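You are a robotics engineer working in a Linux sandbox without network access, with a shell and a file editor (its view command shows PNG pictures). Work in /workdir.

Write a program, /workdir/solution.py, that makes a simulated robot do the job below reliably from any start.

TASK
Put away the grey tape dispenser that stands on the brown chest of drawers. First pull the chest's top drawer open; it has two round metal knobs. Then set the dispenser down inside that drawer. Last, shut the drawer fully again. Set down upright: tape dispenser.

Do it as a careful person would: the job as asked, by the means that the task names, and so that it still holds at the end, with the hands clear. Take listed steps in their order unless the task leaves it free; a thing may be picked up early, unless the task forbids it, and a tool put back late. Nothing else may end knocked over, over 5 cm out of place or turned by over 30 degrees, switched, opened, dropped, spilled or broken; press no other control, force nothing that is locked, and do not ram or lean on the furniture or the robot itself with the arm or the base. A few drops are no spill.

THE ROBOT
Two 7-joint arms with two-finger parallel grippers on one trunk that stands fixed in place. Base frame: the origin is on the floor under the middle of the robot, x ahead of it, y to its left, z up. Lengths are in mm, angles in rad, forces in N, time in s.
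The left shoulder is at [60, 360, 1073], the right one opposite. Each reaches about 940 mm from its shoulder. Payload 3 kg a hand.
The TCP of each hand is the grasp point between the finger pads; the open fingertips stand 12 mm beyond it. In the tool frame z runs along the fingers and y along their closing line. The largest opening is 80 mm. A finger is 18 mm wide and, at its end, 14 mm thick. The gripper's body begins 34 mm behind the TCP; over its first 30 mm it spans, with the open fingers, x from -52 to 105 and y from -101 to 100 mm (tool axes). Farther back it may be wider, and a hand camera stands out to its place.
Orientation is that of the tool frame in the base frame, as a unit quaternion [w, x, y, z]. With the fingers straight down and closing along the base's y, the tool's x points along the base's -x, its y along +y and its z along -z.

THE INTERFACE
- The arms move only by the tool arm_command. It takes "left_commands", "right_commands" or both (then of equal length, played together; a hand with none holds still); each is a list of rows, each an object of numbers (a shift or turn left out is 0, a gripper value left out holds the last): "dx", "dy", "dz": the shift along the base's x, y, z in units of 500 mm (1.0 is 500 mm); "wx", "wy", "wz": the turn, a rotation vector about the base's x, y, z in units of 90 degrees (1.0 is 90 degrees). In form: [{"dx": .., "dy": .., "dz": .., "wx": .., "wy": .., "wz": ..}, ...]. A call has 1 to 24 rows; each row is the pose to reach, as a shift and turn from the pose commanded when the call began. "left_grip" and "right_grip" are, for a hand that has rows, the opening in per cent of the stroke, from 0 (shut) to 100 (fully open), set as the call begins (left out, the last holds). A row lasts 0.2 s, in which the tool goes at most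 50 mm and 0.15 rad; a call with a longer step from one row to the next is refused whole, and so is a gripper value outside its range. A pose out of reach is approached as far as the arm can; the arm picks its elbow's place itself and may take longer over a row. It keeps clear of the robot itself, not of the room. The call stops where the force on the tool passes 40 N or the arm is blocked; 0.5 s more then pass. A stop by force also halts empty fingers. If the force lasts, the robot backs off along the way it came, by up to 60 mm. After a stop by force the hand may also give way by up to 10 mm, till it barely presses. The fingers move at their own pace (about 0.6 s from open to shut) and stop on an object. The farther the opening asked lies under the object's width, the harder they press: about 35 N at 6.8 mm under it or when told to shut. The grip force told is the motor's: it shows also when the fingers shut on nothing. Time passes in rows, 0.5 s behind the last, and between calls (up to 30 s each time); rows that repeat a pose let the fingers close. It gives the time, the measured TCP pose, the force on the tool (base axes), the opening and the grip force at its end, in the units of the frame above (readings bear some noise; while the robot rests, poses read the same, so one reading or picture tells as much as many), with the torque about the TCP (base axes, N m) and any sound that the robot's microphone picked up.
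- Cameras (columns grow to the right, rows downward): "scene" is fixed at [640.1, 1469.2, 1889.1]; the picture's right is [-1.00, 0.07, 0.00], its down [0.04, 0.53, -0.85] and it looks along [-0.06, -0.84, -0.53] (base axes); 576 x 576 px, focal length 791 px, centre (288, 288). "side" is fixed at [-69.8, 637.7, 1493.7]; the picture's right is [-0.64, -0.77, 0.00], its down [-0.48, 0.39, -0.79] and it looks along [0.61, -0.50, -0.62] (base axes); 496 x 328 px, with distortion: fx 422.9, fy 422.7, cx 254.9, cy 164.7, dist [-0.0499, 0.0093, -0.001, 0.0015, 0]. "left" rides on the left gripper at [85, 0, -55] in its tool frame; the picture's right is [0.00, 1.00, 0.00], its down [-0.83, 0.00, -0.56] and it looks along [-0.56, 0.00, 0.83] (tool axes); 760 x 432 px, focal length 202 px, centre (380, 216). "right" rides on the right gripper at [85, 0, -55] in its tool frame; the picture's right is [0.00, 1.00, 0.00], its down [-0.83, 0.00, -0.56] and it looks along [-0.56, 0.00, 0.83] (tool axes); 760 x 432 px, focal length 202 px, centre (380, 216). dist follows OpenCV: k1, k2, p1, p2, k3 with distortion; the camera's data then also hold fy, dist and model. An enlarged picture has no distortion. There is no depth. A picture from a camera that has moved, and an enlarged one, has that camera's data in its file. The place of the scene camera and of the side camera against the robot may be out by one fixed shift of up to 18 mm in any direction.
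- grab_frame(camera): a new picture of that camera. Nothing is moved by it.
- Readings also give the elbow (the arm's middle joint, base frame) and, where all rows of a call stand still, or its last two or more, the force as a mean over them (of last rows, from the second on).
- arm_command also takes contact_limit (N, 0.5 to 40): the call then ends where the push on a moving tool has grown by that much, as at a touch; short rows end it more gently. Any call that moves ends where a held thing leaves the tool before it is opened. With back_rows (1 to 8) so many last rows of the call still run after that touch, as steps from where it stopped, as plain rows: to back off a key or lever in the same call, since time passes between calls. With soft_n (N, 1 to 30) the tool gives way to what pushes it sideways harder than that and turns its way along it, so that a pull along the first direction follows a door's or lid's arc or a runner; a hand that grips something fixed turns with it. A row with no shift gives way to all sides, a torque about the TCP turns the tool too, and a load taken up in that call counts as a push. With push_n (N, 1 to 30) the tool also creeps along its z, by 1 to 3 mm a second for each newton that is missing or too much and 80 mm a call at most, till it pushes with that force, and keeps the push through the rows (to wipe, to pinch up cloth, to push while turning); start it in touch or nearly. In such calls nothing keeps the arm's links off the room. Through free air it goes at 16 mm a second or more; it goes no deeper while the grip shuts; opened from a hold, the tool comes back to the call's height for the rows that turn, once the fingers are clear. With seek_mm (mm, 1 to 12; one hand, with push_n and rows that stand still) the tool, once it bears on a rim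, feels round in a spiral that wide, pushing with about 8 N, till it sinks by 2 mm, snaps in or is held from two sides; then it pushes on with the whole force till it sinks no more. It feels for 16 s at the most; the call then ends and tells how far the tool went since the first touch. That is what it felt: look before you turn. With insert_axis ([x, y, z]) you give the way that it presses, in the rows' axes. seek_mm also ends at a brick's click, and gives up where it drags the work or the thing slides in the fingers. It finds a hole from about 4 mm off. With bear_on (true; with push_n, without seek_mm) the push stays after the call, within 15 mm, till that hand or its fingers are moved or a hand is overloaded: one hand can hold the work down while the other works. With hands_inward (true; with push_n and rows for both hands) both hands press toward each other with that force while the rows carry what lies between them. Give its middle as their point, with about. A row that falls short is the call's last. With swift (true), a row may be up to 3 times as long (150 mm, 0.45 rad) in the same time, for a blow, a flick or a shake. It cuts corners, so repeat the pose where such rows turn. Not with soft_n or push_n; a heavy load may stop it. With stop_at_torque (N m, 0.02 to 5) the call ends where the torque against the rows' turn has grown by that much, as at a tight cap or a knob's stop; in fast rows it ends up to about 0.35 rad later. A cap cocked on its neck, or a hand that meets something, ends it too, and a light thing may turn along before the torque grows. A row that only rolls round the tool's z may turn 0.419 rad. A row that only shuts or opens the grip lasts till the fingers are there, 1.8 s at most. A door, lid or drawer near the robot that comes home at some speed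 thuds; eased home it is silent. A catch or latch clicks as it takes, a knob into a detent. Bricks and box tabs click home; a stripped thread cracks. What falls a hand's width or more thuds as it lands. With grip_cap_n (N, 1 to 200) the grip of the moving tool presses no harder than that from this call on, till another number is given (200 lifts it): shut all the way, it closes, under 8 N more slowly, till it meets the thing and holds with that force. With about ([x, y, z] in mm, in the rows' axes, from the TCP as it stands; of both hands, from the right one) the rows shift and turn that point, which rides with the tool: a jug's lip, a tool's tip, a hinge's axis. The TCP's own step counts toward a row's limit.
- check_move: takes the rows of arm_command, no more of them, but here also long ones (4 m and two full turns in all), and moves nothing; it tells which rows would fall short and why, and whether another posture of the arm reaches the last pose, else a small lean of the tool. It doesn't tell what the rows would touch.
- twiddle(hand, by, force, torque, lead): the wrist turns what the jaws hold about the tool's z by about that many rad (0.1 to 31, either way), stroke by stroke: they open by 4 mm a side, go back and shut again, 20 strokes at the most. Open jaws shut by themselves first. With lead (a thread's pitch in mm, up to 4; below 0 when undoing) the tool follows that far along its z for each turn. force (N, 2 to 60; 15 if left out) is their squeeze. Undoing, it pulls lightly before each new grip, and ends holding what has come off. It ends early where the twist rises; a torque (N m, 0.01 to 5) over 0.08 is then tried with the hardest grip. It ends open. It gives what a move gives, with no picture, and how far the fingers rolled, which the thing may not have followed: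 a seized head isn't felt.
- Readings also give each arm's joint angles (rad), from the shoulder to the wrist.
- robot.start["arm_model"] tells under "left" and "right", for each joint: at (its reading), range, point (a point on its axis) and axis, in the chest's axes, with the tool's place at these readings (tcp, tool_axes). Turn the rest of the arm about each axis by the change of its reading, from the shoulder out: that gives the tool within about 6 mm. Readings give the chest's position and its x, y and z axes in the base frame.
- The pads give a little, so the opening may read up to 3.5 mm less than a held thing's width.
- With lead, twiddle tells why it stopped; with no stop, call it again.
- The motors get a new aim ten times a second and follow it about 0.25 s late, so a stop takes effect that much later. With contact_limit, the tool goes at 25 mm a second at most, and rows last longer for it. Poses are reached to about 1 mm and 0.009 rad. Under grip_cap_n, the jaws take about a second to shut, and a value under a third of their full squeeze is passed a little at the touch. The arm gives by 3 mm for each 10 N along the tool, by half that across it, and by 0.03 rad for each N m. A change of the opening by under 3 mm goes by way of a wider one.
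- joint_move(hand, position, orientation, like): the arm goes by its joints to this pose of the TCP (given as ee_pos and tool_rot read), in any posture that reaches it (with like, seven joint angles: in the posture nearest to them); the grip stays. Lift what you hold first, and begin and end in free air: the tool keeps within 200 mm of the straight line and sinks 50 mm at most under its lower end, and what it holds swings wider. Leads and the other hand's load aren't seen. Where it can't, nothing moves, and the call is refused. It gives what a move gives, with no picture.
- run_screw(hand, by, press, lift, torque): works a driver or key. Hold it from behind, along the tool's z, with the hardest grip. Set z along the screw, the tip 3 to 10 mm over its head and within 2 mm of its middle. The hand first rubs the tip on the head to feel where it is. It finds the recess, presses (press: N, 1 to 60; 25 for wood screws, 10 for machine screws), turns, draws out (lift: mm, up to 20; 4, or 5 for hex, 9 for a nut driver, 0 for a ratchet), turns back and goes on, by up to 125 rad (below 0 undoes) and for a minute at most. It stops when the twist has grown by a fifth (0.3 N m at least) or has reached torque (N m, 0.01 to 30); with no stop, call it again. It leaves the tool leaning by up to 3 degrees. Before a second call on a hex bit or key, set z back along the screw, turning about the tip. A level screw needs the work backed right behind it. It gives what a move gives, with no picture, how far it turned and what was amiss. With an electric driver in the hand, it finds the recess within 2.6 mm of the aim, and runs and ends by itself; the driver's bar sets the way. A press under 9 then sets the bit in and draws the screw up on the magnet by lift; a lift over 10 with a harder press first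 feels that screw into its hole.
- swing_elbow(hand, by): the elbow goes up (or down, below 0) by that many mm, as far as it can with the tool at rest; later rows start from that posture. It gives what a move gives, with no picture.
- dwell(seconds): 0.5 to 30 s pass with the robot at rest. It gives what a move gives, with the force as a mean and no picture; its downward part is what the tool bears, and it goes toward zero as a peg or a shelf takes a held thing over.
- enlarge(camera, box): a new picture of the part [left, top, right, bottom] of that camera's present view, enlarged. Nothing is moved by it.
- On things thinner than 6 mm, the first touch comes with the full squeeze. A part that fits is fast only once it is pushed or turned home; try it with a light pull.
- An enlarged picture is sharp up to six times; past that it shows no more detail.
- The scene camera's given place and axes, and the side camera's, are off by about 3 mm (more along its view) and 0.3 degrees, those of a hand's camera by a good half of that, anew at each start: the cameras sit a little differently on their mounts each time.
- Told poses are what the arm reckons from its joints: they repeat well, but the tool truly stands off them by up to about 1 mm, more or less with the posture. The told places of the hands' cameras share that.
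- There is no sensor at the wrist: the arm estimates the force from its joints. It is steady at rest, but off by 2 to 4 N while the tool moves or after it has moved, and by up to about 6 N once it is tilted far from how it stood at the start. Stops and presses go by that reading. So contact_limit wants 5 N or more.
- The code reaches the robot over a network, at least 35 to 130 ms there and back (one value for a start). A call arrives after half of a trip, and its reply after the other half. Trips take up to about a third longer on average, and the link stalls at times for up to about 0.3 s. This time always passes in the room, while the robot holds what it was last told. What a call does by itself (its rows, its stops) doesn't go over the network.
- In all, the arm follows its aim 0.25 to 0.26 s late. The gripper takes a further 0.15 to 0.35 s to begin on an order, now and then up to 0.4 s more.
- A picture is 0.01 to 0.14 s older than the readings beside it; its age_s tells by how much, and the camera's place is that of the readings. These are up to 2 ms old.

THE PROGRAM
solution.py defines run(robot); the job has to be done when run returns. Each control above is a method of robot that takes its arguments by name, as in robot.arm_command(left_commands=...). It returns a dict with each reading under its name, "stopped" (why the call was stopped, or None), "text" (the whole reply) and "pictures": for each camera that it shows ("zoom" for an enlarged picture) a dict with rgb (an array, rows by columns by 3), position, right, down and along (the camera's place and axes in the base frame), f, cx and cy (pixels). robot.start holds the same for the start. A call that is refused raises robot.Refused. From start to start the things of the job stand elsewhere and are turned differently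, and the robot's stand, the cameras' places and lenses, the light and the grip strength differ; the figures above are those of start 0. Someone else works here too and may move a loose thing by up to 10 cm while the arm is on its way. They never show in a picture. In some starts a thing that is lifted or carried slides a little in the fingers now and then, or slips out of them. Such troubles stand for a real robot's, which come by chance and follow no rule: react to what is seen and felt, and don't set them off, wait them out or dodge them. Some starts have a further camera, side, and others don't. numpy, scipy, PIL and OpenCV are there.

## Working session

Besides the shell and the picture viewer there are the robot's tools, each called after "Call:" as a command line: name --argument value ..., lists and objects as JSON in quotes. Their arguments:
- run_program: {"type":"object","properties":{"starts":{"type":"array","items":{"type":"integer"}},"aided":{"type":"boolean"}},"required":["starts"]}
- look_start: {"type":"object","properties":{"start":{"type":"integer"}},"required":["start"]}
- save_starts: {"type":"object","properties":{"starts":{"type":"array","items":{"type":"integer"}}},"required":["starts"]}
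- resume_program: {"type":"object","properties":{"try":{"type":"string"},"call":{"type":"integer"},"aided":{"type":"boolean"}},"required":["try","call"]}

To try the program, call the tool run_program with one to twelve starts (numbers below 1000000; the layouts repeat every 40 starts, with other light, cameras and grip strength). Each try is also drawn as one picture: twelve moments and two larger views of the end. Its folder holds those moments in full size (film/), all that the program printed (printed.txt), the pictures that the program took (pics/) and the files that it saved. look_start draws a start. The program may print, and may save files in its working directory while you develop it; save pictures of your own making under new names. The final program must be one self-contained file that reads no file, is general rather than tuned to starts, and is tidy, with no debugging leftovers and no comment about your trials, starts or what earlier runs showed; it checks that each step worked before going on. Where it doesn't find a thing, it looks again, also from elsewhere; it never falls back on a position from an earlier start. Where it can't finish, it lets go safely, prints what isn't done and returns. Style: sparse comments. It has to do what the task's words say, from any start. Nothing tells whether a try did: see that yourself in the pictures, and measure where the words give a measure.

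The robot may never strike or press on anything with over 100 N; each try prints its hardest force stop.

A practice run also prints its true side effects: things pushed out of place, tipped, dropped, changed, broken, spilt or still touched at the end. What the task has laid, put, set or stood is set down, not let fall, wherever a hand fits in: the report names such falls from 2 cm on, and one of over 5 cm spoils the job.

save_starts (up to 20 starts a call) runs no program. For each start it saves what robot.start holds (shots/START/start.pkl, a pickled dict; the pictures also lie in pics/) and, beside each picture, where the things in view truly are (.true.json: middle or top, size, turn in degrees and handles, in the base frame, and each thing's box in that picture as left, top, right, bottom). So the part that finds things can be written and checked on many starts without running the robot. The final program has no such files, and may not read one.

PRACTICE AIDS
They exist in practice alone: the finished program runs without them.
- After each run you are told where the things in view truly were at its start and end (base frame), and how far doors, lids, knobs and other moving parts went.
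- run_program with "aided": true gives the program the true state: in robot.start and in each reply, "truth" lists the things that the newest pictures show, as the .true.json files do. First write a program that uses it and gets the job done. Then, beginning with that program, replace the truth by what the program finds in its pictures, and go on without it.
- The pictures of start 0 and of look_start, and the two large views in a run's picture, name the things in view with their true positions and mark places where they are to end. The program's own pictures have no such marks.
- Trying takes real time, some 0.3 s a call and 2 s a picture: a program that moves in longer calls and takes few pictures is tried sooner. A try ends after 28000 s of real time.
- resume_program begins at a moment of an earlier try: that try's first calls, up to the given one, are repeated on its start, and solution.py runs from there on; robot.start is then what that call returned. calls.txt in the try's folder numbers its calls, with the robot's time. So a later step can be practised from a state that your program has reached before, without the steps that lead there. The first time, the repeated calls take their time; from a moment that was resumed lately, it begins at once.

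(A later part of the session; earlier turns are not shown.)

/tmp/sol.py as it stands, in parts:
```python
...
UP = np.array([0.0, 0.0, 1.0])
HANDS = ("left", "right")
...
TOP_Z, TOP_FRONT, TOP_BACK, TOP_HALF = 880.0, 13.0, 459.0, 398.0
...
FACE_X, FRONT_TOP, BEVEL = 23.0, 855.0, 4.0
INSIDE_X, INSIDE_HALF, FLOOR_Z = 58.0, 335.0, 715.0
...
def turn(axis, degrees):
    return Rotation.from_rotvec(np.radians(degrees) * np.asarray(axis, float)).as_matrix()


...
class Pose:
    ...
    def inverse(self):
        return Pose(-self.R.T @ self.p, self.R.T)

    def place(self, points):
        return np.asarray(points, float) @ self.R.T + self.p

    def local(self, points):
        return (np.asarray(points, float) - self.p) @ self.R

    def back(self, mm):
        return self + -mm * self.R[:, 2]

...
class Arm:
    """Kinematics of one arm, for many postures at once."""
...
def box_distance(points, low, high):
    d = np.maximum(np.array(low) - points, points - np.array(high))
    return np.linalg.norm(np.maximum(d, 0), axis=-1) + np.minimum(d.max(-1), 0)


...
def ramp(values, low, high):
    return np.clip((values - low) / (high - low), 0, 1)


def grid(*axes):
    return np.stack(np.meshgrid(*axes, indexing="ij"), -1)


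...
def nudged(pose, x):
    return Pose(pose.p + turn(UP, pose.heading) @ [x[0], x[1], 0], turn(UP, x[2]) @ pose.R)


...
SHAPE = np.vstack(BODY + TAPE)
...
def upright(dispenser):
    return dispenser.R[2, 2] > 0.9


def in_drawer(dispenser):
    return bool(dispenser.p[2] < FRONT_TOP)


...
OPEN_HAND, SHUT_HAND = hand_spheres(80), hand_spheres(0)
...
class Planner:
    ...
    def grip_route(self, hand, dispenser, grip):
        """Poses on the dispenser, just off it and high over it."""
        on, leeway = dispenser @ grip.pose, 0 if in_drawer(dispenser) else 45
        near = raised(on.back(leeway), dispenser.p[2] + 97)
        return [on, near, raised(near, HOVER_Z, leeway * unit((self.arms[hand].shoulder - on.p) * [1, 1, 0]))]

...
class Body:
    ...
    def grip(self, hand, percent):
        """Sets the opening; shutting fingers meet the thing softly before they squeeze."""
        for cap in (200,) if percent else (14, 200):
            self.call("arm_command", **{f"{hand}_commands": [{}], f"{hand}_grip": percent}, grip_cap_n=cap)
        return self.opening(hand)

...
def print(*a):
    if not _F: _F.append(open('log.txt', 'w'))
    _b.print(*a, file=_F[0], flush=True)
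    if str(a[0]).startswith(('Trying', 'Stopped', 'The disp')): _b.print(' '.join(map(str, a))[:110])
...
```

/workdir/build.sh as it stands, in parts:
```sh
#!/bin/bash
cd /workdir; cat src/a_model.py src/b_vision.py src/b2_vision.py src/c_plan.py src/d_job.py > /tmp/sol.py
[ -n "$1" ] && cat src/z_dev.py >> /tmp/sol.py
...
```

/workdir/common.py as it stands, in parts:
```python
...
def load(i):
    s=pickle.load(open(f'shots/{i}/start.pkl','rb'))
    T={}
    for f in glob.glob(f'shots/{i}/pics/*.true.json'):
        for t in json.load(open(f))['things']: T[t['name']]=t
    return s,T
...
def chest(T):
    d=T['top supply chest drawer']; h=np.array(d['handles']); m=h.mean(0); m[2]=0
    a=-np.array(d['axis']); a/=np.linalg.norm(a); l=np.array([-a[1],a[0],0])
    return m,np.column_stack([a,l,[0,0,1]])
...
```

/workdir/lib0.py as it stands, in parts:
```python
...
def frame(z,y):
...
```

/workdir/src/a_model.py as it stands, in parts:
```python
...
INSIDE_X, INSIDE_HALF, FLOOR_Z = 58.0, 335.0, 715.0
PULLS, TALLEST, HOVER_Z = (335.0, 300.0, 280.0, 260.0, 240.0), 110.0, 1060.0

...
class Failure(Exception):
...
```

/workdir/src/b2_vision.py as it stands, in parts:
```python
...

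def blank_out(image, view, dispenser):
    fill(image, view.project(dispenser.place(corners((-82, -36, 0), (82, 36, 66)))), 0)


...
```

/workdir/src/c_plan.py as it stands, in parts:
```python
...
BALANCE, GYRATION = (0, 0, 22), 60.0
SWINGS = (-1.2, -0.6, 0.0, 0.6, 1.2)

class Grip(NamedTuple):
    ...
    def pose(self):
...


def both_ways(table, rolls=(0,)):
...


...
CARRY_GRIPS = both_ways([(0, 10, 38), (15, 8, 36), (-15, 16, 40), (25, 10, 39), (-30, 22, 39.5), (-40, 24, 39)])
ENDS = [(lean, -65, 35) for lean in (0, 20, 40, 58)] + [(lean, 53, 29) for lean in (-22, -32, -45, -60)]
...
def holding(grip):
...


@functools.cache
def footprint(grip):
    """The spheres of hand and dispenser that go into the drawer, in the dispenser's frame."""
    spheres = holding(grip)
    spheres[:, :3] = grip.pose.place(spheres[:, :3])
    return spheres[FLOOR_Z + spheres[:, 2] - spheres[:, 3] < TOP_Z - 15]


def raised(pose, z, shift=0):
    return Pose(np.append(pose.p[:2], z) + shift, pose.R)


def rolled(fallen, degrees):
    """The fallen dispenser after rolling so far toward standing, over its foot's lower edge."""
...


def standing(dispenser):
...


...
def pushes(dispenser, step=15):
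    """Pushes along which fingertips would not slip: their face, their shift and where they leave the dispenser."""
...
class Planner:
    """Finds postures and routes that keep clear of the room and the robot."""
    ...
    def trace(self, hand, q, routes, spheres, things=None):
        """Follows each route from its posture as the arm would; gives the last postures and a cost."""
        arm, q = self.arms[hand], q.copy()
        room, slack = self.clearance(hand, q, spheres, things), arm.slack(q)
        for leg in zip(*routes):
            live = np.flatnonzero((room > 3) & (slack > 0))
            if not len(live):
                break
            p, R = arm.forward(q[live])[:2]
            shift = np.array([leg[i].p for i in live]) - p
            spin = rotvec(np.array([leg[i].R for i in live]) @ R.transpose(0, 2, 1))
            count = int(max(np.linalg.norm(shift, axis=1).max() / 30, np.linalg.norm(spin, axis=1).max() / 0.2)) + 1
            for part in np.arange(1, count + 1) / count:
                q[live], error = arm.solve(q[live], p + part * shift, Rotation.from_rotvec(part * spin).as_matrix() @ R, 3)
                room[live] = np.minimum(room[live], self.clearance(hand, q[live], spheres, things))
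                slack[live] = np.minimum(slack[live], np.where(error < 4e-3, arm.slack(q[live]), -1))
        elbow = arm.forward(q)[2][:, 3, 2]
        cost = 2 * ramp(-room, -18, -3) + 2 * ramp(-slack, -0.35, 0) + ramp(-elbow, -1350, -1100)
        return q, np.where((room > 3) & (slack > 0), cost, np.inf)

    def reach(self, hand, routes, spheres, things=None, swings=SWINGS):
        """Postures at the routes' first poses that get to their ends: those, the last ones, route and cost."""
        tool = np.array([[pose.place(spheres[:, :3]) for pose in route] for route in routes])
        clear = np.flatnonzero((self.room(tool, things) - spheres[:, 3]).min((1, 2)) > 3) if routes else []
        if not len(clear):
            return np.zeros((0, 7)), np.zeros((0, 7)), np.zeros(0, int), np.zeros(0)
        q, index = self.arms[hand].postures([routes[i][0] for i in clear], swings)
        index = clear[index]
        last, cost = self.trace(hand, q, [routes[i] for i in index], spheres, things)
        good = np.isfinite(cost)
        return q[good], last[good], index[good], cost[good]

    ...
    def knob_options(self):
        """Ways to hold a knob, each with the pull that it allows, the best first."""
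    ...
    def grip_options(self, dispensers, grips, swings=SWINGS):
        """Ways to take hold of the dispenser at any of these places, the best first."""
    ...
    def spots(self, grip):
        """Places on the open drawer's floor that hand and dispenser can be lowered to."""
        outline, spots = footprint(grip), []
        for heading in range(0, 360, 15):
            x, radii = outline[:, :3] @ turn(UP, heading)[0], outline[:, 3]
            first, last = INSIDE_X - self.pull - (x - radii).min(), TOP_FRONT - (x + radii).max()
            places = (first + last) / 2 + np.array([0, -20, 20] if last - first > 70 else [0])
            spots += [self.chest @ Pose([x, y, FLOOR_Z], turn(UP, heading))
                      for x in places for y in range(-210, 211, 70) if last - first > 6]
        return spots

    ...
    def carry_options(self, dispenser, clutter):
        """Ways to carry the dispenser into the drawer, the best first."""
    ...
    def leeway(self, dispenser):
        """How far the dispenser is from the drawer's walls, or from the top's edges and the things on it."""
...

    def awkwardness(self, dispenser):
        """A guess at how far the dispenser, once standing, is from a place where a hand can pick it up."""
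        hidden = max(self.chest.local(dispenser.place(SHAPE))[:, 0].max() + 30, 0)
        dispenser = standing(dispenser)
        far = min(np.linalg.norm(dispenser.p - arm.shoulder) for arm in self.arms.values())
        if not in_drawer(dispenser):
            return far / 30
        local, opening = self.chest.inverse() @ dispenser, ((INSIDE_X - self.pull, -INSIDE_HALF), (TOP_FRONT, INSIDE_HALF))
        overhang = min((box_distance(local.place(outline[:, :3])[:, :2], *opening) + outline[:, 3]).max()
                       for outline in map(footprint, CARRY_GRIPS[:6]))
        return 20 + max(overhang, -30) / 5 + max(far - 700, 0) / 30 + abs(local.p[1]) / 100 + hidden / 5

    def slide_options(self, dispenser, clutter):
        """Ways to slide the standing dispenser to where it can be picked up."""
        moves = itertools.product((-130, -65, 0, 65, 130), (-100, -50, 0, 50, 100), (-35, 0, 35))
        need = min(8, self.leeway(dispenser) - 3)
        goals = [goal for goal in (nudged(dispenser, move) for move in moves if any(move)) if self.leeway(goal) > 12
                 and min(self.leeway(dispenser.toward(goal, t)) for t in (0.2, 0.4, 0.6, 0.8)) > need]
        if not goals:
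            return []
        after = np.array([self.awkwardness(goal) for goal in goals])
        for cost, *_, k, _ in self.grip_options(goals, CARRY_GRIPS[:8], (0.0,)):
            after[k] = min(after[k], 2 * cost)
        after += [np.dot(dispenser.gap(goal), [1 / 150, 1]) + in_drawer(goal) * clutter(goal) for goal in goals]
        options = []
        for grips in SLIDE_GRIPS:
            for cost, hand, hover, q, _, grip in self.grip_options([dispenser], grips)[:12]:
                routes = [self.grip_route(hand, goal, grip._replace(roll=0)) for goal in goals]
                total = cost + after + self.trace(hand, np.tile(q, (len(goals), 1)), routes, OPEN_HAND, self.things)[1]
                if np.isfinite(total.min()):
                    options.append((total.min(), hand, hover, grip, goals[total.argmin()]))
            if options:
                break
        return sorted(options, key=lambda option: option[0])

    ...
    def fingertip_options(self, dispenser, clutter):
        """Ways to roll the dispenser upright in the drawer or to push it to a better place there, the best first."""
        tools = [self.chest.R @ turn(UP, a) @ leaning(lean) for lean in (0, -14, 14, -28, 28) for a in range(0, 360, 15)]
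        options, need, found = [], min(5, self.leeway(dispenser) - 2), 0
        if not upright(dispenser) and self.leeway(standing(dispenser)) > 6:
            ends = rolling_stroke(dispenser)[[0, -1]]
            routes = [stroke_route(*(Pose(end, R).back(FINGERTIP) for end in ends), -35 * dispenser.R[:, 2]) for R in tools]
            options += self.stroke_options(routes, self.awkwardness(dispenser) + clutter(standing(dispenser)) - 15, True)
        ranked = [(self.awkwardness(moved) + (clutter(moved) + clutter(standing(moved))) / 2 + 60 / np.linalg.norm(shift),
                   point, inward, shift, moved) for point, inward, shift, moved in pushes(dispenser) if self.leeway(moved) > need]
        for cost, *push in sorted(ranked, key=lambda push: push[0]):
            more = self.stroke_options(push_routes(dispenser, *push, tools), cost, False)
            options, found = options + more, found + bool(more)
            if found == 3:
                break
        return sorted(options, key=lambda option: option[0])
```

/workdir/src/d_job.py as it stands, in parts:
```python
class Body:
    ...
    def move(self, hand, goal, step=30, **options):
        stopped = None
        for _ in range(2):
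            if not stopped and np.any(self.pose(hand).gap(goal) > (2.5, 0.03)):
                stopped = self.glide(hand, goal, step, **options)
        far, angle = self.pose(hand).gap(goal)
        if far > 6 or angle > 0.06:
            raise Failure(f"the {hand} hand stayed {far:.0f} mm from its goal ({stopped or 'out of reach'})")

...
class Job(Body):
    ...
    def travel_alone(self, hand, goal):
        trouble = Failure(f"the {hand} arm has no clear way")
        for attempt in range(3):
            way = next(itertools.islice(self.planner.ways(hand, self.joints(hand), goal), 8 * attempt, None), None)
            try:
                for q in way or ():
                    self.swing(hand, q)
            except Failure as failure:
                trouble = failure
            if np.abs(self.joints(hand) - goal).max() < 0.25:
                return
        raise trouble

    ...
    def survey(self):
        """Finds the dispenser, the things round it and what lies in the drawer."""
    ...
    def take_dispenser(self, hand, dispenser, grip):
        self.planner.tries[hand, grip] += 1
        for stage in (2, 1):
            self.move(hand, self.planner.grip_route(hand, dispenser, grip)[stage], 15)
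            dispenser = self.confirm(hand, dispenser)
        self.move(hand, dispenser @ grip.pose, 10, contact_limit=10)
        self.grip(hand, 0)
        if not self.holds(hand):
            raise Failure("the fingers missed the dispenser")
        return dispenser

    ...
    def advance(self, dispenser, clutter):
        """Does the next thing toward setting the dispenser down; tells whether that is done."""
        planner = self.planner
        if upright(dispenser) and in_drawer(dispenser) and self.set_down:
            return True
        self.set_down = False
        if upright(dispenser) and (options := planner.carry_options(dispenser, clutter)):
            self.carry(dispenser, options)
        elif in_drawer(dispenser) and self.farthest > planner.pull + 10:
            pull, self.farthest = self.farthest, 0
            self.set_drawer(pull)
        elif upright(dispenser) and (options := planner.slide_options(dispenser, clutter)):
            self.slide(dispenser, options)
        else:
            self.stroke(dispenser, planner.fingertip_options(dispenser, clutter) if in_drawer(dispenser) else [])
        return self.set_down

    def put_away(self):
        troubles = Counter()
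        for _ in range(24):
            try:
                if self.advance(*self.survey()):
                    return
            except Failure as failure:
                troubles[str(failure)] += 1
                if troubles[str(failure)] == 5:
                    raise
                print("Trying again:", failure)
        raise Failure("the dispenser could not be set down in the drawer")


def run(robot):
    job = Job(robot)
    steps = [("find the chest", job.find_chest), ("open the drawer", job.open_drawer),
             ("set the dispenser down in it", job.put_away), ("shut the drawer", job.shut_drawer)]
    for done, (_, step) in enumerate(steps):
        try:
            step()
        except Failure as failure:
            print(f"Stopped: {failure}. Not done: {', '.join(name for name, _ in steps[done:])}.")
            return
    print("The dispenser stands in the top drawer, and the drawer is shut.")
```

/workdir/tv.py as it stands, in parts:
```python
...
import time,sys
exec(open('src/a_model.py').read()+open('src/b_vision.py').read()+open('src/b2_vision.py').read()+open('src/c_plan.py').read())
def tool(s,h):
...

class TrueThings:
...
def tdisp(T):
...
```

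```bash
cd /workdir && cat > /tmp/tc.py <<'E'
import sys; sys.path.insert(0,'/workdir')
from th import *
np.set_printoptions(suppress=True,precision=1,linewidth=200)
d=pickle.load(open('runs/029_start11/log.pkl','rb')); C=Pose(*d['chest'])
s,T=load(11); Ct=Pose(*tchest(T)); print(C.p,C.heading,Ct.p,Ct.heading)
for i,p in ((38,[527.3,-124.2,845.3]),(46,[525.7,-125.7,828.8]),(50,[526.5,-125.1,827.1]),(54,[527.8,-123,843])):
    R=d['log'][i]['R']
    for dz in (20,0,-20,-40):
        P=Pose(np.array(p)+[0,0,dz],R); at=Ct.local(P.place(OPEN_HAND[:,:3]))
        g=box_distance(at,(TOP_FRONT,-400,FRONT_TOP),(TOP_BACK,400,TOP_Z))-OPEN_HAND[:,3]; k=np.argsort(g)[:3]
        # nearest edge point in tool frame
        e=P.local(Ct.place([(TOP_FRONT,y,TOP_Z) for y in range(-200,300,2)])); j=np.argmin(np.linalg.norm(e-OPEN_HAND[k[0],:3],axis=1))
        print(i,dz,[(OPEN_HAND[a].tolist(),round(g[a],1)) for a in k[:2]],'edge pt',e[j])
E
python /tmp/tc.py; ls runs/029_start11/ runs/029_start11/film | head -40
```

```text
[ 588.2 -202.8    0. ] 0.21201023473669098 [ 585. -200.    0.] -0.0
38 20 [([0.0, -82.0, -54.0, 21.0], np.float64(11.8)), ([0.0, -46.0, 3.0, 10.0], np.float64(21.0))] edge pt [  -7.5 -100.8  -28.2]
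38 0 [([0.0, -82.0, -54.0, 21.0], np.float64(2.1)), ([0.0, -61.5, -54.0, 21.0], np.float64(19.2))] edge pt [   6.7 -100.8  -42.4]
38 -20 [([0.0, -82.0, -54.0, 21.0], np.float64(1.8)), ([0.0, -82.0, -92.0, 28.0], np.float64(10.9))] edge pt [  20.8 -100.8  -56.5]
38 -40 [([0.0, -82.0, -54.0, 21.0], np.float64(4.6)), ([0.0, -82.0, -92.0, 28.0], np.float64(9.5))] edge pt [  34.9 -100.8  -70.7]
46 20 [([0.0, -82.0, -54.0, 21.0], np.float64(4.5)), ([0.0, -61.5, -54.0, 21.0], np.float64(21.3))] edge pt [   3.8 -103.1  -40. ]
46 0 [([0.0, -82.0, -54.0, 21.0], np.float64(3.5)), ([0.0, -82.0, -92.0, 28.0], np.float64(13.7))] edge pt [  18.  -103.1  -54.2]
46 -20 [([0.0, -82.0, -54.0, 21.0], np.float64(4.8)), ([0.0, -82.0, -92.0, 28.0], np.float64(11.3))] edge pt [  32.1 -103.2  -68.3]
46 -40 [([0.0, -82.0, -92.0, 28.0], np.float64(11.3)), ([0.0, -82.0, -54.0, 21.0], np.float64(16.1))] edge pt [  33.3 -115.2  -95.4]
50 20 [([0.0, -82.0, -54.0, 21.0], np.float64(13.1)), ([0.0, -55.0, -22.0, 12.0], np.float64(22.1))] edge pt [ -3.9 -99.  -24.7]
50 0 [([0.0, -82.0, -54.0, 21.0], np.float64(3.3)), ([0.0, -61.5, -54.0, 21.0], np.float64(20.1))] edge pt [   6.6 -101.9  -41.5]
50 -20 [([0.0, -82.0, -54.0, 21.0], np.float64(3.0)), ([0.0, -82.0, -92.0, 28.0], np.float64(13.9))] edge pt [  17.  -104.7  -58.4]
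50 -40 [([0.0, -82.0, -54.0, 21.0], np.float64(5.3)), ([0.0, -82.0, -92.0, 28.0], np.float64(10.7))] edge pt [  27.4 -107.6  -75.2]
54 20 [([0.0, -82.0, -54.0, 21.0], np.float64(10.1)), ([0.0, -46.0, 3.0, 10.0], np.float64(20.6))] edge pt [  -6.4 -101.   -30.2]
54 0 [([0.0, -82.0, -54.0, 21.0], np.float64(1.7)), ([0.0, -61.5, -54.0, 21.0], np.float64(18.8))] edge pt [   7.8 -101.   -44.3]
54 -20 [([0.0, -82.0, -54.0, 21.0], np.float64(1.7)), ([0.0, -82.0, -92.0, 28.0], np.float64(10.3))] edge pt [  21.9 -101.   -58.5]
54 -40 [([0.0, -82.0, -54.0, 21.0], np.float64(5.5)), ([0.0, -82.0, -92.0, 28.0], np.float64(9.5))] edge pt [  36.1 -101.1  -72.6]
runs/029_start11/:
calls.txt
film
film.png
log.pkl
log.txt
pics
printed.txt
solution.py

runs/029_start11/film:
00_0s.png
01_26s.png
02_51s.png
03_88s.png
04_121s.png
05_155s.png
06_185s.png
07_236s.png
08_296s.png
09_376s.png
10_470s.png
11_575s.png
```

```bash
cd /workdir && cp -r src /tmp/src_v4 && python - <<'E'
import re
p='src/c_plan.py'; s=open(p).read()
print([l for l in s.split('\n') if '> 3' in l or '> 6' in l])
s=s.replace("(room > 3)","(room > MARGIN)").replace(".min((1, 2)) > 3)",".min((1, 2)) > MARGIN)").replace("2 * ramp(-room, -18, -3)","2 * ramp(-room, -18, -MARGIN)").replace("if last - first > 6]","if last - first > 2 * MARGIN]")
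s=s.replace("SWINGS = (-1.2, -0.6, 0.0, 0.6, 1.2)","MARGIN, SWINGS = 6.0, (-1.2, -0.6, 0.0, 0.6, 1.2)")
open(p,'w').write(s)
E
cat > tall.py <<'E'
"""offline: options in all layouts"""
from tv import *
import tv
from multiprocessing import Pool
np.set_printoptions(suppress=True,linewidth=200,precision=0)
class NoClutter:
    def __init__(s,C,pull): s.C,s.pull=C,pull
    def __call__(s,spot):
        spans = np.linspace(-75, 75, 16), np.linspace(-29, 29, 7), np.linspace(0, 60, 7)
        foot = s.C.local(spot.place(grid(*(span if abs(up) < 0.5 else [0] for span, up in zip(spans, spot.R[2])))))[...,:2]
        g=np.maximum(box_distance(foot,(58-s.pull,-40),(95-s.pull,330)),0)
        return 3*ramp(-g.min(),-30,-5)+20*ramp(np.sum(g<4),0,3)
def one(n):
    s,T=load(n); C=Pose(*tchest(T)); D=tdisp(T); out=''
    for m in MS:
        tv.MARGIN=m; footprint.cache_clear()
        P=Planner({h:Arm(s,h) for h in HANDS},C); k=P.knob_options()
        out+=' || %2d knob %3d %s'%(m,len(k),k and '%.1f %s %s'%(k[0][0],k[0][1][0],k[0][3:]))
        if not k: continue
        P.pull=min(k[0][3],300); P.things=TrueThings(T,C); cl=NoClutter(C,P.pull)
        o=P.carry_options(D,cl)
        if o: out+=' carry %d %.1f %s'%(len(o),o[0][0],o[0][1][0])
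        else:
            o=P.slide_options(D,cl); out+=' SLIDE %d'%len(o)
    return '%2d%s'%(n,out)
if __name__=='__main__':
    MS=[float(a) for a in sys.argv[1:]]; cv2.setNumThreads(1)
    for l in Pool(2).imap(one,range(40)): print(l,flush=True)
E
OMP_NUM_THREADS=1 python tall.py 3 6
```

```text
['            live = np.flatnonzero((room > 3) & (slack > 0))', '        return q, np.where((room > 3) & (slack > 0), cost, np.inf)', '        clear = np.flatnonzero((self.room(tool, things) - spheres[:, 3]).min((1, 2)) > 3) if routes else []', '        on = rolled @ Pose([0, 0, 0], leaning(tilt, camera_ahead=tilt > 60)).back(PAD)', '                      for x in places for y in range(-210, 211, 70) if last - first > 6]', '        if not upright(dispenser) and self.leeway(standing(dispenser)) > 6:']
 0 ||  3 knob 177 7.9 r (260.0, 1, 63, 0) carry 8 6.2 r ||  6 knob 149 8.4 r (260.0, 1, 63, 0) carry 8 6.6 r
 1 ||  3 knob 2374 4.3 r (335.0, 1, 45, 60) SLIDE 12 ||  6 knob 2312 4.8 r (335.0, 1, 45, 60) SLIDE 12
 2 ||  3 knob 968 4.0 r (335.0, 1, 63, 0) carry 8 5.1 r ||  6 knob 833 4.8 r (335.0, 1, 63, 0) carry 8 5.4 r
 3 ||  3 knob 181 7.9 r (260.0, 1, 63, 0) carry 8 6.2 r ||  6 knob 152 8.4 r (260.0, 1, 63, 0) carry 8 6.5 r
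 4 ||  3 knob 3281 3.2 r (335.0, -1, 55, 0) carry 6 8.3 r ||  6 knob 3208 3.7 r (335.0, -1, 55, 0) carry 6 8.7 r
 5 ||  3 knob 3290 3.2 r (335.0, -1, 55, 0) carry 4 9.7 l ||  6 knob 3217 3.7 r (335.0, -1, 55, 0) carry 3 10.1 l
 6 ||  3 knob 3466 3.8 l (335.0, 1, 63, -45) carry 8 6.6 l ||  6 knob 3433 4.3 l (335.0, 1, 63, -45) carry 8 7.0 l
 7 ||  3 knob 2141 3.6 l (335.0, 1, 63, 45) carry 8 4.4 l ||  6 knob 2133 4.1 l (335.0, 1, 63, 45) carry 8 4.7 l
 8 ||  3 knob 1294 3.2 r (335.0, 1, 72, 0) carry 8 5.9 r ||  6 knob 1255 3.7 r (335.0, 1, 72, 0) carry 8 6.2 r
 9 ||  3 knob 2035 4.0 r (335.0, 1, 45, 60) SLIDE 12 ||  6 knob 1973 4.5 r (335.0, 1, 45, 60) SLIDE 12
10 ||  3 knob 964 4.0 r (335.0, 1, 63, 0) carry 8 5.2 r ||  6 knob 829 4.8 r (335.0, 1, 63, 0) carry 8 5.5 r
11 ||  3 knob 1555 4.5 r (335.0, 1, 63, 0) carry 8 7.4 r ||  6 knob 1411 5.2 r (335.0, 1, 63, 0) carry 8 7.8 r
12 ||  3 knob 2575 3.7 r (335.0, 1, 45, 45) carry 8 6.3 r ||  6 knob 2566 4.2 r (335.0, 1, 45, 45) carry 8 6.7 r
13 ||  3 knob 2037 4.0 r (335.0, 1, 45, 60) carry 6 9.3 r ||  6 knob 1978 4.5 r (335.0, 1, 45, 60) carry 6 9.6 r
14 ||  3 knob 1927 2.9 r (335.0, -1, 45, 15) carry 8 4.7 r ||  6 knob 1882 3.4 r (335.0, -1, 45, 15) carry 8 5.1 r
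15 ||  3 knob 2895 4.2 l (335.0, 1, 45, -60) SLIDE 12 ||  6 knob 2771 4.7 l (335.0, 1, 45, -60) SLIDE 12
16 ||  3 knob 2253 3.4 r (335.0, -1, 72, 0) carry 8 5.8 r ||  6 knob 2217 3.9 r (335.0, -1, 72, 0) carry 8 6.1 r
17 ||  3 knob 2439 2.9 l (335.0, 1, 72, 0) carry 8 6.8 r ||  6 knob 2356 3.4 l (335.0, 1, 72, 0) carry 8 7.1 r
18 ||  3 knob 2247 3.4 r (335.0, -1, 72, 0) SLIDE 12 ||  6 knob 2217 3.9 r (335.0, -1, 72, 0) SLIDE 12
19 ||  3 knob 2235 2.9 l (335.0, 1, 63, 0) carry 8 3.6 l ||  6 knob 2212 3.5 l (335.0, 1, 63, 0) carry 8 3.9 l
20 ||  3 knob 181 7.9 r (260.0, 1, 63, 0) carry 8 7.5 r ||  6 knob 152 8.4 r (260.0, 1, 63, 0) carry 8 8.1 r
21 ||  3 knob 2228 2.9 l (335.0, 1, 63, 0) carry 8 3.7 l ||  6 knob 2205 3.5 l (335.0, 1, 63, 0) carry 8 4.1 l
22 ||  3 knob 1549 4.5 r (335.0, 1, 63, 0) SLIDE 12 ||  6 knob 1405 5.2 r (335.0, 1, 63, 0) SLIDE 12
23 ||  3 knob 2507 3.2 l (335.0, 1, 63, 15) carry 5 5.6 l ||  6 knob 2487 3.7 l (335.0, 1, 63, 15) carry 5 6.0 l
24 ||  3 knob 180 7.9 r (260.0, 1, 63, 0) SLIDE 12 ||  6 knob 151 8.4 r (260.0, 1, 63, 0) SLIDE 12
25 ||  3 knob 2245 3.4 r (335.0, -1, 72, 0) carry 8 9.4 r ||  6 knob 2214 3.9 r (335.0, -1, 72, 0) carry 8 9.8 r
26 ||  3 knob 2570 3.7 r (335.0, 1, 45, 45) SLIDE 12 ||  6 knob 2561 4.2 r (335.0, 1, 45, 45) SLIDE 12
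27 ||  3 knob 2576 3.7 r (335.0, 1, 45, 45) SLIDE 3 ||  6 knob 2566 4.2 r (335.0, 1, 45, 45) SLIDE 3
28 ||  3 knob 2375 4.3 r (335.0, 1, 45, 60) carry 6 7.8 r ||  6 knob 2300 4.8 r (335.0, 1, 45, 60) carry 6 8.1 r
29 ||  3 knob 180 7.9 r (260.0, 1, 63, 0) carry 8 5.5 r ||  6 knob 151 8.4 r (260.0, 1, 63, 0) carry 8 5.9 r
30 ||  3 knob 180 7.9 r (260.0, 1, 63, 0) carry 8 6.9 r ||  6 knob 151 8.4 r (260.0, 1, 63, 0) carry 8 7.4 r
31 ||  3 knob 2039 4.0 r (335.0, 1, 45, 60) carry 8 6.6 l ||  6 knob 1979 4.5 r (335.0, 1, 45, 60) carry 8 7.0 l
32 ||  3 knob 710 6.0 r (300.0, 1, 63, 30) SLIDE 12 ||  6 knob 593 6.6 r (300.0, 1, 63, 30) SLIDE 12
33 ||  3 knob 966 4.0 r (335.0, 1, 63, 0) carry 8 5.6 r ||  6 knob 832 4.8 r (335.0, 1, 63, 0) carry 8 6.0 r
34 ||  3 knob 181 7.9 r (260.0, 1, 63, 0) carry 8 4.2 l ||  6 knob 152 8.4 r (260.0, 1, 63, 0) carry 8 4.5 l
35 ||  3 knob 2247 3.4 r (335.0, -1, 72, 0) SLIDE 12 ||  6 knob 2215 3.9 r (335.0, -1, 72, 0) SLIDE 12
36 ||  3 knob 3346 3.7 r (335.0, -1, 72, 0) carry 5 7.1 l ||  6 knob 3207 4.2 r (335.0, -1, 72, 0) carry 5 7.4 l
37 ||  3 knob 2898 4.2 l (335.0, 1, 45, -60) carry 6 6.1 r ||  6 knob 2785 4.7 l (335.0, 1, 45, -60) carry 6 6.4 r
38 ||  3 knob 2046 4.0 r (335.0, 1, 45, 60) carry 8 6.6 r ||  6 knob 1984 4.5 r (335.0, 1, 45, 60) carry 8 7.0 r
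39 ||  3 knob 2253 3.4 r (335.0, -1, 72, 0) carry 5 6.6 r ||  6 knob 2224 3.9 r (335.0, -1, 72, 0) carry 5 6.9 r
```

```bash
cd /workdir && python - <<'E'
p='src/c_plan.py'; s=open(p).read()
old=s[s.index("@functools.cache\ndef footprint"):s.index("def raised(")]
new='''@functools.cache
def footprint(grip, loaded=True):
    """The spheres of the hand, and of its load, that go into the drawer, in the dispenser's frame."""
    spheres = holding(grip) if loaded else OPEN_HAND.copy()
    spheres[:, :3] = grip.pose.place(spheres[:, :3])
    return spheres[FLOOR_Z + spheres[:, 2] - spheres[:, 3] < TOP_Z - 15]


'''
s=s.replace(old,new)
old=s[s.index("    def awkwardness("):s.index("    def slide_options(")]
new='''    def overhang(self, dispenser, outlines):
        """How far the best of these footprints, set on the dispenser, reaches beyond the drawer's opening."""
        local, opening = self.chest.inverse() @ dispenser, ((INSIDE_X - self.pull, -INSIDE_HALF), (TOP_FRONT, INSIDE_HALF))
        return min((box_distance(local.place(outline[:, :3])[:, :2], *opening) + outline[:, 3]).max() for outline in outlines)

    def awkwardness(self, dispenser):
        """A guess at how far the dispenser, once standing, is from a place where a hand can pick it up."""
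        hidden = 0 if upright(dispenser) else max(self.chest.local(dispenser.place(SHAPE))[:, 0].max() + 30, 0)
        dispenser = standing(dispenser)
        far = min(np.linalg.norm(dispenser.p - arm.shoulder) for arm in self.arms.values())
        if not in_drawer(dispenser):
            return far / 30
        to_carry = self.overhang(dispenser, map(footprint, CARRY_GRIPS[:6]))
        to_slide = self.overhang(dispenser, (footprint(grip, False) for grip in both_ways(ENDS)))
        place = max(far - 700, 0) / 30 + abs(self.chest.local(dispenser.p)[1]) / 100 + hidden / 5
        return 20 + min(max(to_carry, -30) / 5, 6 + max(to_slide, -25) / 3) + place

'''
s=s.replace(old,new)
s=s.replace("for lean in (0, -14, 14, -28, 28) for a","for lean in (0, -14, 14, -28, 28, -45, 45) for a")
open(p,'w').write(s)
E
cat > tpush3.py <<'E'
"""offline: random landing poses, planner + model, count steps till a carry is possible"""
from tv import *
from tall import NoClutter
from multiprocessing import Pool
np.set_printoptions(suppress=True,linewidth=200,precision=0)
mode=sys.argv[1]; seed=int(sys.argv[2]); N=int(sys.argv[3]); verbose=len(sys.argv)>4
PULL={k:260 for k in (0,3,20,24,29,30,34)}
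def one(k):
    rng=np.random.default_rng(k); n=int(rng.integers(40)); s,T=load(n); C=Pose(*tchest(T))
    P=Planner({h:Arm(s,h) for h in HANDS},C); P.pull=PULL.get(n,300); P.things=TrueThings(T,C); cl=NoClutter(C,P.pull)
    while True:
        if mode=='U': side=0; L=Pose([rng.uniform(-50,10),rng.uniform(-200,200),FLOOR_Z],turn(UP,rng.uniform(0,360)))
        elif mode=='W': side=0; L=Pose([rng.uniform(-220,-30),rng.uniform(-305,-230),FLOOR_Z],turn(UP,rng.uniform(0,360)))
        else: side=rng.choice([1,-1]); L=Pose([rng.uniform(-90,-10) if k%2 else rng.uniform(58-P.pull,-90),rng.uniform(-280,220),FLOOR_Z],turn(UP,rng.uniform(0,360)))
        D=C@L@(Pose([0,36*side,29],turn([side,0,0],90)) if side else Pose([0,0,0],np.eye(3)))
        if P.leeway(D)>3 and cl(D)<10: break
    d=lambda D:'%s%s hd%.0f'%('U' if upright(D) else 'L%+d'%np.sign(D.R[2,1]),C.local(D.place([0,0,36]))[:2],(C.inverse()@D).heading)
    out=[d(D)]; t=time.time(); tm=0
    for step in range(12):
        t0=time.time()
        if upright(D) and P.grip_options([D],CARRY_GRIPS): out.append('OK'); break
        if P.pull==300 and n!=32: P.pull=cl.pull=335; D=D+-35*C.R[:,0]; out.append('open'); continue
        o=P.slide_options(D,cl) if upright(D) else []
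        if o: D=o[0][-1]; out.append('slide')
        else:
            o=P.fingertip_options(D,cl)
            if not o: out.append('STUCK'); break
            _,hand,q,route,rolling=o[0]
            if rolling: D=rolled(D,90); out.append('roll')
            else:
                tip=route[1].back(-12).p; shift=route[2].p-route[1].p
                best=min(pushes(D),key=lambda p:np.linalg.norm((p[0]-tip-p[1]*20)[:2])+np.linalg.norm(p[2]+7*p[1]-shift)*3); D=best[3]; out.append('push%.0f'%np.linalg.norm(best[2]))
        D=nudged(D,rng.normal(size=3)*[2,2,3]); tm=max(tm,time.time()-t0)
        if verbose: out.append(d(D))
    return ' '.join(map(str,[k,'lay',n,'pull',P.pull,*out,'| max %.0fs'%tm]))
if __name__=='__main__':
    cv2.setNumThreads(1)
    for l in Pool(2).imap(one,range(seed,seed+N)): print(l,flush=True)
E
OMP_NUM_THREADS=1 timeout 550 python tpush3.py U 0 40 v
```

```text
0 lay 34 pull 260 U[ -34. -184.] hd6 OK | max 0s
1 lay 18 pull 335 U[   7. -142.] hd-18 open slide U[ -88. -121.] hd-20 OK | max 2s
2 lay 33 pull 335 U[-32. 126.] hd33 open OK | max 0s
3 lay 32 pull 300 U[-36. 121.] hd-150 OK | max 0s
4 lay 29 pull 260 U[-19. 190.] hd29 slide U[-30.  70.] hd27 slide U[-43. -52.] hd-7 OK | max 1s
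5 lay 26 pull 335 U[-2.  6.] hd103 open push75 U[-32. -39.] hd130 slide U[-113.  -22.] hd99 OK | max 5s
6 lay 17 pull 335 U[-29. -52.] hd135 open OK | max 0s
7 lay 37 pull 335 U[  4. 110.] hd81 open push75 U[-27. 155.] hd53 slide U[-145.  166.] hd86 OK | max 4s
8 lay 28 pull 335 U[  9. -73.] hd-76 open push75 U[ -22. -116.] hd-51 slide U[-25.  50.] hd-12 slide U[-87.  62.] hd-9 OK | max 4s
9 lay 16 pull 335 U[-33.  41.] hd-80 open slide U[-118.   30.] hd-79 OK | max 2s
10 lay 31 pull 335 U[-38. 131.] hd54 open OK | max 0s
11 lay 5 pull 335 U[-20.  41.] hd10 open OK | max 0s
12 lay 24 pull 260 U[   7. -124.] hd65 push75 U[ 27. -80.] hd34 push45 U[ 48. -62.] hd21 push15 U[ 58. -56.] hd11 push15 U[ 69. -54.] hd11 STUCK | max 5s
13 lay 35 pull 335 U[  1. 124.] hd94 open push90 U[-50. 196.] hd73 slide U[-116.  148.] hd75 OK | max 3s
14 lay 6 pull 335 U[-28.  81.] hd-50 open slide U[-103.  133.] hd-50 OK | max 2s
15 lay 37 pull 335 U[ -1. -62.] hd16 open OK | max 0s
16 lay 21 pull 335 U[ -24. -162.] hd125 open OK | max 0s
17 lay 29 pull 260 U[-40.  23.] hd133 OK | max 0s
18 lay 35 pull 335 U[ -7. -88.] hd30 open slide U[-89.   3.] hd29 OK | max 2s
19 lay 23 pull 335 U[  6. -90.] hd22 open slide U[ -89. -118.] hd-12 OK | max 2s
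20 lay 35 pull 300 U[ -22. -151.] hd-172 OK | max 0s
21 lay 12 pull 335 U[-14.  84.] hd32 open OK | max 0s
22 lay 30 pull 260 U[ -38. -165.] hd-125 push60 U[ -23. -129.] hd-144 slide U[-32. -10.] hd179 OK | max 2s
23 lay 1 pull 335 U[ -12. -149.] hd41 open slide U[-109.  -76.] hd44 OK | max 1s
24 lay 15 pull 300 U[-26.  30.] hd-178 OK | max 0s
25 lay 20 pull 260 U[ -50. -113.] hd132 OK | max 0s
26 lay 34 pull 260 U[ -36. -173.] hd-103 push45 U[ -33. -218.] hd-110 push30 U[ -19. -228.] hd-120 push15 U[  -5. -231.] hd-121 push15 U[   8. -231.] hd-122 push15 U[  10. -237.] hd-121 STUCK | max 7s
27 lay 0 pull 260 U[ -31. -152.] hd116 push75 U[ -16. -194.] hd144 OK | max 3s
28 lay 26 pull 335 U[  3. 106.] hd12 open slide U[-107.  144.] hd47 OK | max 2s
29 lay 37 pull 335 U[-20.   8.] hd95 open push90 U[-72.  76.] hd70 slide U[-120.   94.] hd68 OK | max 4s
30 lay 4 pull 300 U[ -24. -163.] hd-147 OK | max 0s
31 lay 21 pull 300 U[-46.  69.] hd170 OK | max 0s
32 lay 35 pull 335 U[-16. -49.] hd116 open slide U[-104.   68.] hd121 OK | max 2s
33 lay 35 pull 335 U[-16. 163.] hd92 open push75 U[-60. 208.] hd63 slide U[-138.  173.] hd99 OK | max 5s
34 lay 2 pull 335 U[   2. -103.] hd-126 open slide U[-114.  -46.] hd-90 OK | max 2s
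35 lay 4 pull 335 U[-22. 174.] hd-19 open OK | max 0s
36 lay 15 pull 335 U[-26. 158.] hd145 open OK | max 0s
37 lay 6 pull 335 U[ -10. -172.] hd-107 open push90 U[ -75. -238.] hd-88 slide U[-129. -106.] hd-83 OK | max 4s
38 lay 9 pull 335 U[-35.  88.] hd-132 open OK | max 0s
39 lay 39 pull 335 U[ -18. -146.] hd110 open slide U[-122. -104.] hd112 OK | max 2s
```

```bash
cd /workdir && OMP_NUM_THREADS=1 timeout 570 python tpush3.py W 100 30 v
```

```text
100 lay 30 pull 260 U[-107. -283.] hd15 push15 U[-103. -288.] hd11 push15 U[ -96. -294.] hd7 push15 U[ -86. -302.] hd0 STUCK | max 5s
101 lay 12 pull 335 U[-152. -246.] hd-147 open slide U[-131.  -91.] hd-107 OK | max 1s
102 lay 17 pull 300 U[-109. -243.] hd107 OK | max 0s
103 lay 22 pull 335 U[ -94. -252.] hd158 open push30 U[-100. -256.] hd149 slide U[-129. -178.] hd120 OK | max 6s
104 lay 28 pull 335 U[-149. -248.] hd-95 open slide U[-122. -123.] hd-97 OK | max 1s
105 lay 11 pull 335 U[ -32. -298.] hd-178 open STUCK | max 0s
106 lay 21 pull 335 U[ -85. -275.] hd-173 open push15 U[-123. -281.] hd-167 push15 U[-116. -289.] hd-174 push15 U[-118. -298.] hd-178 STUCK | max 6s
107 lay 4 pull 335 U[ -52. -239.] hd39 open OK | max 0s
108 lay 0 pull 260 U[-119. -263.] hd148 STUCK | max 0s
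109 lay 22 pull 300 U[ -60. -249.] hd119 OK | max 0s
110 lay 23 pull 335 U[-123. -252.] hd-179 open slide U[-156. -152.] hd-178 OK | max 1s
111 lay 18 pull 335 U[-156. -251.] hd28 open OK | max 0s
112 lay 7 pull 335 U[ -60. -245.] hd6 open slide U[-108. -141.] hd3 OK | max 1s
113 lay 11 pull 335 U[-133. -230.] hd179 open slide U[-168. -179.] hd-178 OK | max 1s
114 lay 6 pull 335 U[-104. -257.] hd157 open push15 U[-145. -262.] hd148 push15 U[-155. -270.] hd156 push15 U[-162. -273.] hd157 push15 U[-167. -278.] hd167 push15 U[-174. -286.] hd175 push15 U[-182. -297.] hd176 STUCK | max 7s
115 lay 25 pull 300 U[-101. -241.] hd-42 OK | max 0s
116 lay 9 pull 335 U[ -53. -233.] hd-18 open slide U[-119. -116.] hd-16 OK | max 1s
117 lay 5 pull 335 U[ -56. -281.] hd1 open push45 U[ -61. -279.] hd-13 push60 U[  -6. -275.] hd-27 slide U[ -36. -201.] hd8 OK | max 5s
118 lay 15 pull 300 U[ -96. -231.] hd-48 OK | max 0s
119 lay 17 pull 335 U[ -81. -244.] hd52 open OK | max 0s
120 lay 12 pull 335 U[-110. -263.] hd-164 open push15 U[-150. -275.] hd-159 STUCK | max 8s
121 lay 10 pull 335 U[-107. -246.] hd160 open push30 U[-154. -261.] hd146 push15 U[-162. -268.] hd148 push15 U[-168. -274.] hd152 push15 U[-172. -280.] hd162 push15 U[-178. -289.] hd167 push15 U[-181. -295.] hd174 STUCK | max 6s
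122 lay 34 pull 260 U[-102. -277.] hd10 push15 U[ -97. -286.] hd5 push15 U[ -94. -292.] hd-5 STUCK | max 5s
123 lay 0 pull 260 U[ -45. -258.] hd-30 slide U[ -55. -137.] hd-1 OK | max 1s
124 lay 35 pull 335 U[ -71. -232.] hd-91 open OK | max 0s
125 lay 18 pull 300 U[-104. -250.] hd79 OK | max 0s
126 lay 12 pull 335 U[ -85. -280.] hd-14 open push15 U[-120. -286.] hd-5 STUCK | max 5s
127 lay 20 pull 260 U[-139. -245.] hd113 STUCK | max 0s
128 lay 28 pull 335 U[ -60. -267.] hd149 open OK | max 0s
129 lay 22 pull 335 U[ -73. -246.] hd-32 open OK | max 0s
```

```bash
cd /workdir && OMP_NUM_THREADS=1 timeout 570 python tpush3.py L 200 40
```

```text
200 lay 1 pull 335 L-1[-113.  180.] hd-158 open push90 roll OK | max 15s
201 lay 11 pull 335 L-1[-47. -36.] hd-147 open roll OK | max 4s
202 lay 7 pull 335 L+1[-162. -106.] hd-159 open roll OK | max 8s
203 lay 12 pull 335 L-1[ -62. -236.] hd83 open push15 STUCK | max 7s
204 lay 29 pull 260 L-1[-111.   29.] hd81 push90 push45 push45 push30 push30 push15 push45 push15 push15 push15 push15 push15 | max 8s
205 lay 21 pull 335 L-1[-72. 132.] hd69 open push60 roll OK | max 2s
206 lay 21 pull 335 L-1[-147.  155.] hd-76 open push90 roll OK | max 1s
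207 lay 4 pull 335 L+1[-50. 162.] hd-153 open roll OK | max 5s
208 lay 35 pull 335 L-1[-138. -176.] hd-163 open push60 roll OK | max 5s
209 lay 28 pull 335 L+1[-43.  63.] hd4 open roll OK | max 4s
210 lay 10 pull 335 L-1[-138.  -73.] hd-138 open push75 roll OK | max 4s
211 lay 6 pull 335 L+1[ -60. -175.] hd-129 open push90 roll OK | max 2s
212 lay 0 pull 260 L+1[ -93. -123.] hd111 push90 push45 push45 push60 push75 push45 push75 roll OK | max 2s
213 lay 6 pull 335 L-1[-34. -78.] hd143 open roll OK | max 4s
214 lay 0 pull 260 L+1[-123. -218.] hd117 push30 STUCK | max 4s
215 lay 34 pull 260 L-1[-86. 217.] hd-53 push45 push15 push15 push15 push15 push15 roll OK | max 9s
216 lay 39 pull 335 L-1[-131. -104.] hd-146 open push90 roll OK | max 9s
217 lay 29 pull 260 L-1[-32.  86.] hd-124 push45 push30 push45 push15 push30 push30 push30 push30 push30 push15 push30 push15 | max 8s
218 lay 23 pull 335 L+1[-131.  -68.] hd-59 open roll OK | max 2s
219 lay 5 pull 335 L-1[-67. 126.] hd-5 open roll OK | max 9s
220 lay 31 pull 335 L+1[-113. -200.] hd112 open push90 roll OK | max 1s
221 lay 14 pull 335 L+1[-69. 171.] hd-119 open roll slide OK | max 2s
222 lay 16 pull 335 L+1[-135.   81.] hd-48 open roll OK | max 3s
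223 lay 13 pull 335 L-1[-57.  58.] hd112 open push75 roll OK | max 4s
224 lay 33 pull 335 L+1[-145. -152.] hd-26 open roll OK | max 5s
225 lay 34 pull 260 L-1[-55. 219.] hd83 push75 push15 push15 push15 STUCK | max 7s
226 lay 35 pull 335 L-1[-135.  195.] hd-61 open push90 roll OK | max 9s
227 lay 16 pull 335 L+1[ -51. -193.] hd134 open roll OK | max 5s
228 lay 26 pull 335 L+1[-155. -268.] hd27 open push30 push15 push15 roll push15 push15 push15 push15 push15 STUCK | max 9s
229 lay 21 pull 335 L+1[-59.  68.] hd125 open roll OK | max 5s
230 lay 23 pull 335 L+1[-101.  214.] hd-36 open push90 roll OK | max 10s
231 lay 8 pull 335 L-1[ -20. -203.] hd147 open roll OK | max 4s
232 lay 25 pull 335 L-1[-140.   -4.] hd97 open roll OK | max 2s
233 lay 3 pull 260 L+1[ -44. -224.] hd159 push30 push45 push15 push15 push15 push15 push15 push30 push15 push15 push15 push15 | max 9s
234 lay 18 pull 335 L-1[-173. -139.] hd108 open roll OK | max 1s
235 lay 26 pull 335 L+1[ -84. -247.] hd36 open roll push30 slide OK | max 12s
236 lay 21 pull 335 L+1[-151. -225.] hd-149 open push60 push15 roll OK | max 5s
237 lay 31 pull 335 L+1[ -83. -176.] hd-76 open push75 roll OK | max 4s
238 lay 26 pull 335 L+1[-112.  197.] hd-147 open roll OK | max 7s
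239 lay 33 pull 335 L+1[-71.  77.] hd148 open roll OK | max 10s
```

```bash
cd /workdir && grep -h '!!' runs/029*/log.txt runs/02[5-8]*/log.txt | cut -c1-200 | sort | uniq -c; python - <<'E'
p='src/c_plan.py'; s=open(p).read()
old=s[s.index("        ranked = [(self.awkwardness(moved)"):s.index("        for cost, *push in sorted(ranked")]
new='''        worst = self.awkwardness(dispenser) if upright(dispenser) else np.inf
        ranked = [(after + (clutter(moved) + clutter(standing(moved))) / 2 + 60 / np.linalg.norm(shift), point, inward, shift, moved)
                  for point, inward, shift, moved in pushes(dispenser)
                  if self.leeway(moved) > need and (after := self.awkwardness(moved)) < worst]
'''
s=s.replace(old,new)
open(p,'w').write(s)
E
OMP_NUM_THREADS=1 timeout 280 python tpush3.py U 0 40 | grep -c OK;  OMP_NUM_THREADS=1 timeout 280 python tpush3.py W 100 30
```

```text
38
100 lay 30 pull 260 U[-107. -283.] hd15 STUCK | max 0s
101 lay 12 pull 335 U[-152. -246.] hd-147 open slide OK | max 1s
102 lay 17 pull 300 U[-109. -243.] hd107 OK | max 0s
103 lay 22 pull 335 U[ -94. -252.] hd158 open push30 slide OK | max 6s
104 lay 28 pull 335 U[-149. -248.] hd-95 open slide OK | max 1s
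105 lay 11 pull 335 U[ -32. -298.] hd-178 open STUCK | max 0s
106 lay 21 pull 335 U[ -85. -275.] hd-173 open STUCK | max 0s
107 lay 4 pull 335 U[ -52. -239.] hd39 open OK | max 0s
108 lay 0 pull 260 U[-119. -263.] hd148 STUCK | max 0s
109 lay 22 pull 300 U[ -60. -249.] hd119 OK | max 0s
110 lay 23 pull 335 U[-123. -252.] hd-179 open slide OK | max 1s
111 lay 18 pull 335 U[-156. -251.] hd28 open OK | max 0s
112 lay 7 pull 335 U[ -60. -245.] hd6 open slide OK | max 1s
113 lay 11 pull 335 U[-133. -230.] hd179 open slide OK | max 1s
114 lay 6 pull 335 U[-104. -257.] hd157 open push15 STUCK | max 5s
115 lay 25 pull 300 U[-101. -241.] hd-42 OK | max 0s
116 lay 9 pull 335 U[ -53. -233.] hd-18 open slide OK | max 1s
117 lay 5 pull 335 U[ -56. -281.] hd1 open push45 push60 slide OK | max 5s
118 lay 15 pull 300 U[ -96. -231.] hd-48 OK | max 0s
119 lay 17 pull 335 U[ -81. -244.] hd52 open OK | max 0s
120 lay 12 pull 335 U[-110. -263.] hd-164 open STUCK | max 0s
121 lay 10 pull 335 U[-107. -246.] hd160 open push30 STUCK | max 6s
122 lay 34 pull 260 U[-102. -277.] hd10 STUCK | max 0s
123 lay 0 pull 260 U[ -45. -258.] hd-30 slide OK | max 1s
124 lay 35 pull 335 U[ -71. -232.] hd-91 open OK | max 0s
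125 lay 18 pull 300 U[-104. -250.] hd79 OK | max 0s
126 lay 12 pull 335 U[ -85. -280.] hd-14 open STUCK | max 0s
127 lay 20 pull 260 U[-139. -245.] hd113 STUCK | max 0s
128 lay 28 pull 335 U[ -60. -267.] hd149 open OK | max 0s
129 lay 22 pull 335 U[ -73. -246.] hd-32 open OK | max 0s
```

```bash
cd /workdir && python - <<'E'
p='src/d_job.py'; s=open(p).read()
def rep(a,b):
    global s
    assert s.count(a)==1,(a,s.count(a))
    s=s.replace(a,b)
rep('''raise Failure(f"the {hand} hand stayed {far:.0f} mm from its goal ({stopped or 'out of reach'})")''',
    '''raise Failure(f"the {hand} hand {'was stopped on its way' if stopped else 'could not reach its goal'}")''')
rep('''            self.move(hand, self.planner.grip_route(hand, dispenser, grip)[stage], 15)
''','''            self.move(hand, self.planner.grip_route(hand, dispenser, grip)[stage], 15, contact_limit=15)
''')
old=s[s.index("    def put_away(self):"):s.index("def run(robot):")]
new='''    def put_away(self):
        troubles = Counter()
        while troubles.total() < 24 and max(troubles.values(), default=0) < 5:
            pass


'''
new='''    def put_away(self):
        troubles = Counter()
        for _ in range(24):
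            try:
                if self.advance(*self.survey()):
                    return
            except Failure as failure:
                print("Trying again:", failure)
                troubles[str(failure)] += 1
                if troubles[str(failure)] == 5:
                    break
        if not stowed(self.survey()[0]):
            raise Failure("the dispenser could not be set down in the drawer")
        print("Not done: the dispenser slipped into the drawer, and could not be picked up and set down anew.")


'''
s=s.replace(old,new)
rep("        if upright(dispenser) and in_drawer(dispenser) and self.set_down:","        if self.set_down and stowed(dispenser):")
rep('''        except Failure as failure:
            print(f"Stopped:''','''        except Exception as failure:
            print(f"Stopped:''')
open(p,'w').write(s)
p='src/b2_vision.py'; s=open(p).read()
rep('''def blank_out(''','''def stowed(dispenser):
    return upright(dispenser) and in_drawer(dispenser)


def blank_out(''')
open(p,'w').write(s)
p='src/a_model.py'; s=open(p).read()
rep("(335.0, 300.0, 280.0, 260.0, 240.0)","(335.0, 300.0, 280.0, 260.0, 240.0, 220.0)")
open(p,'w').write(s)
E
python --version; ./build.sh dev
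```

```text
Python 3.13.15
1378 solution.py
```

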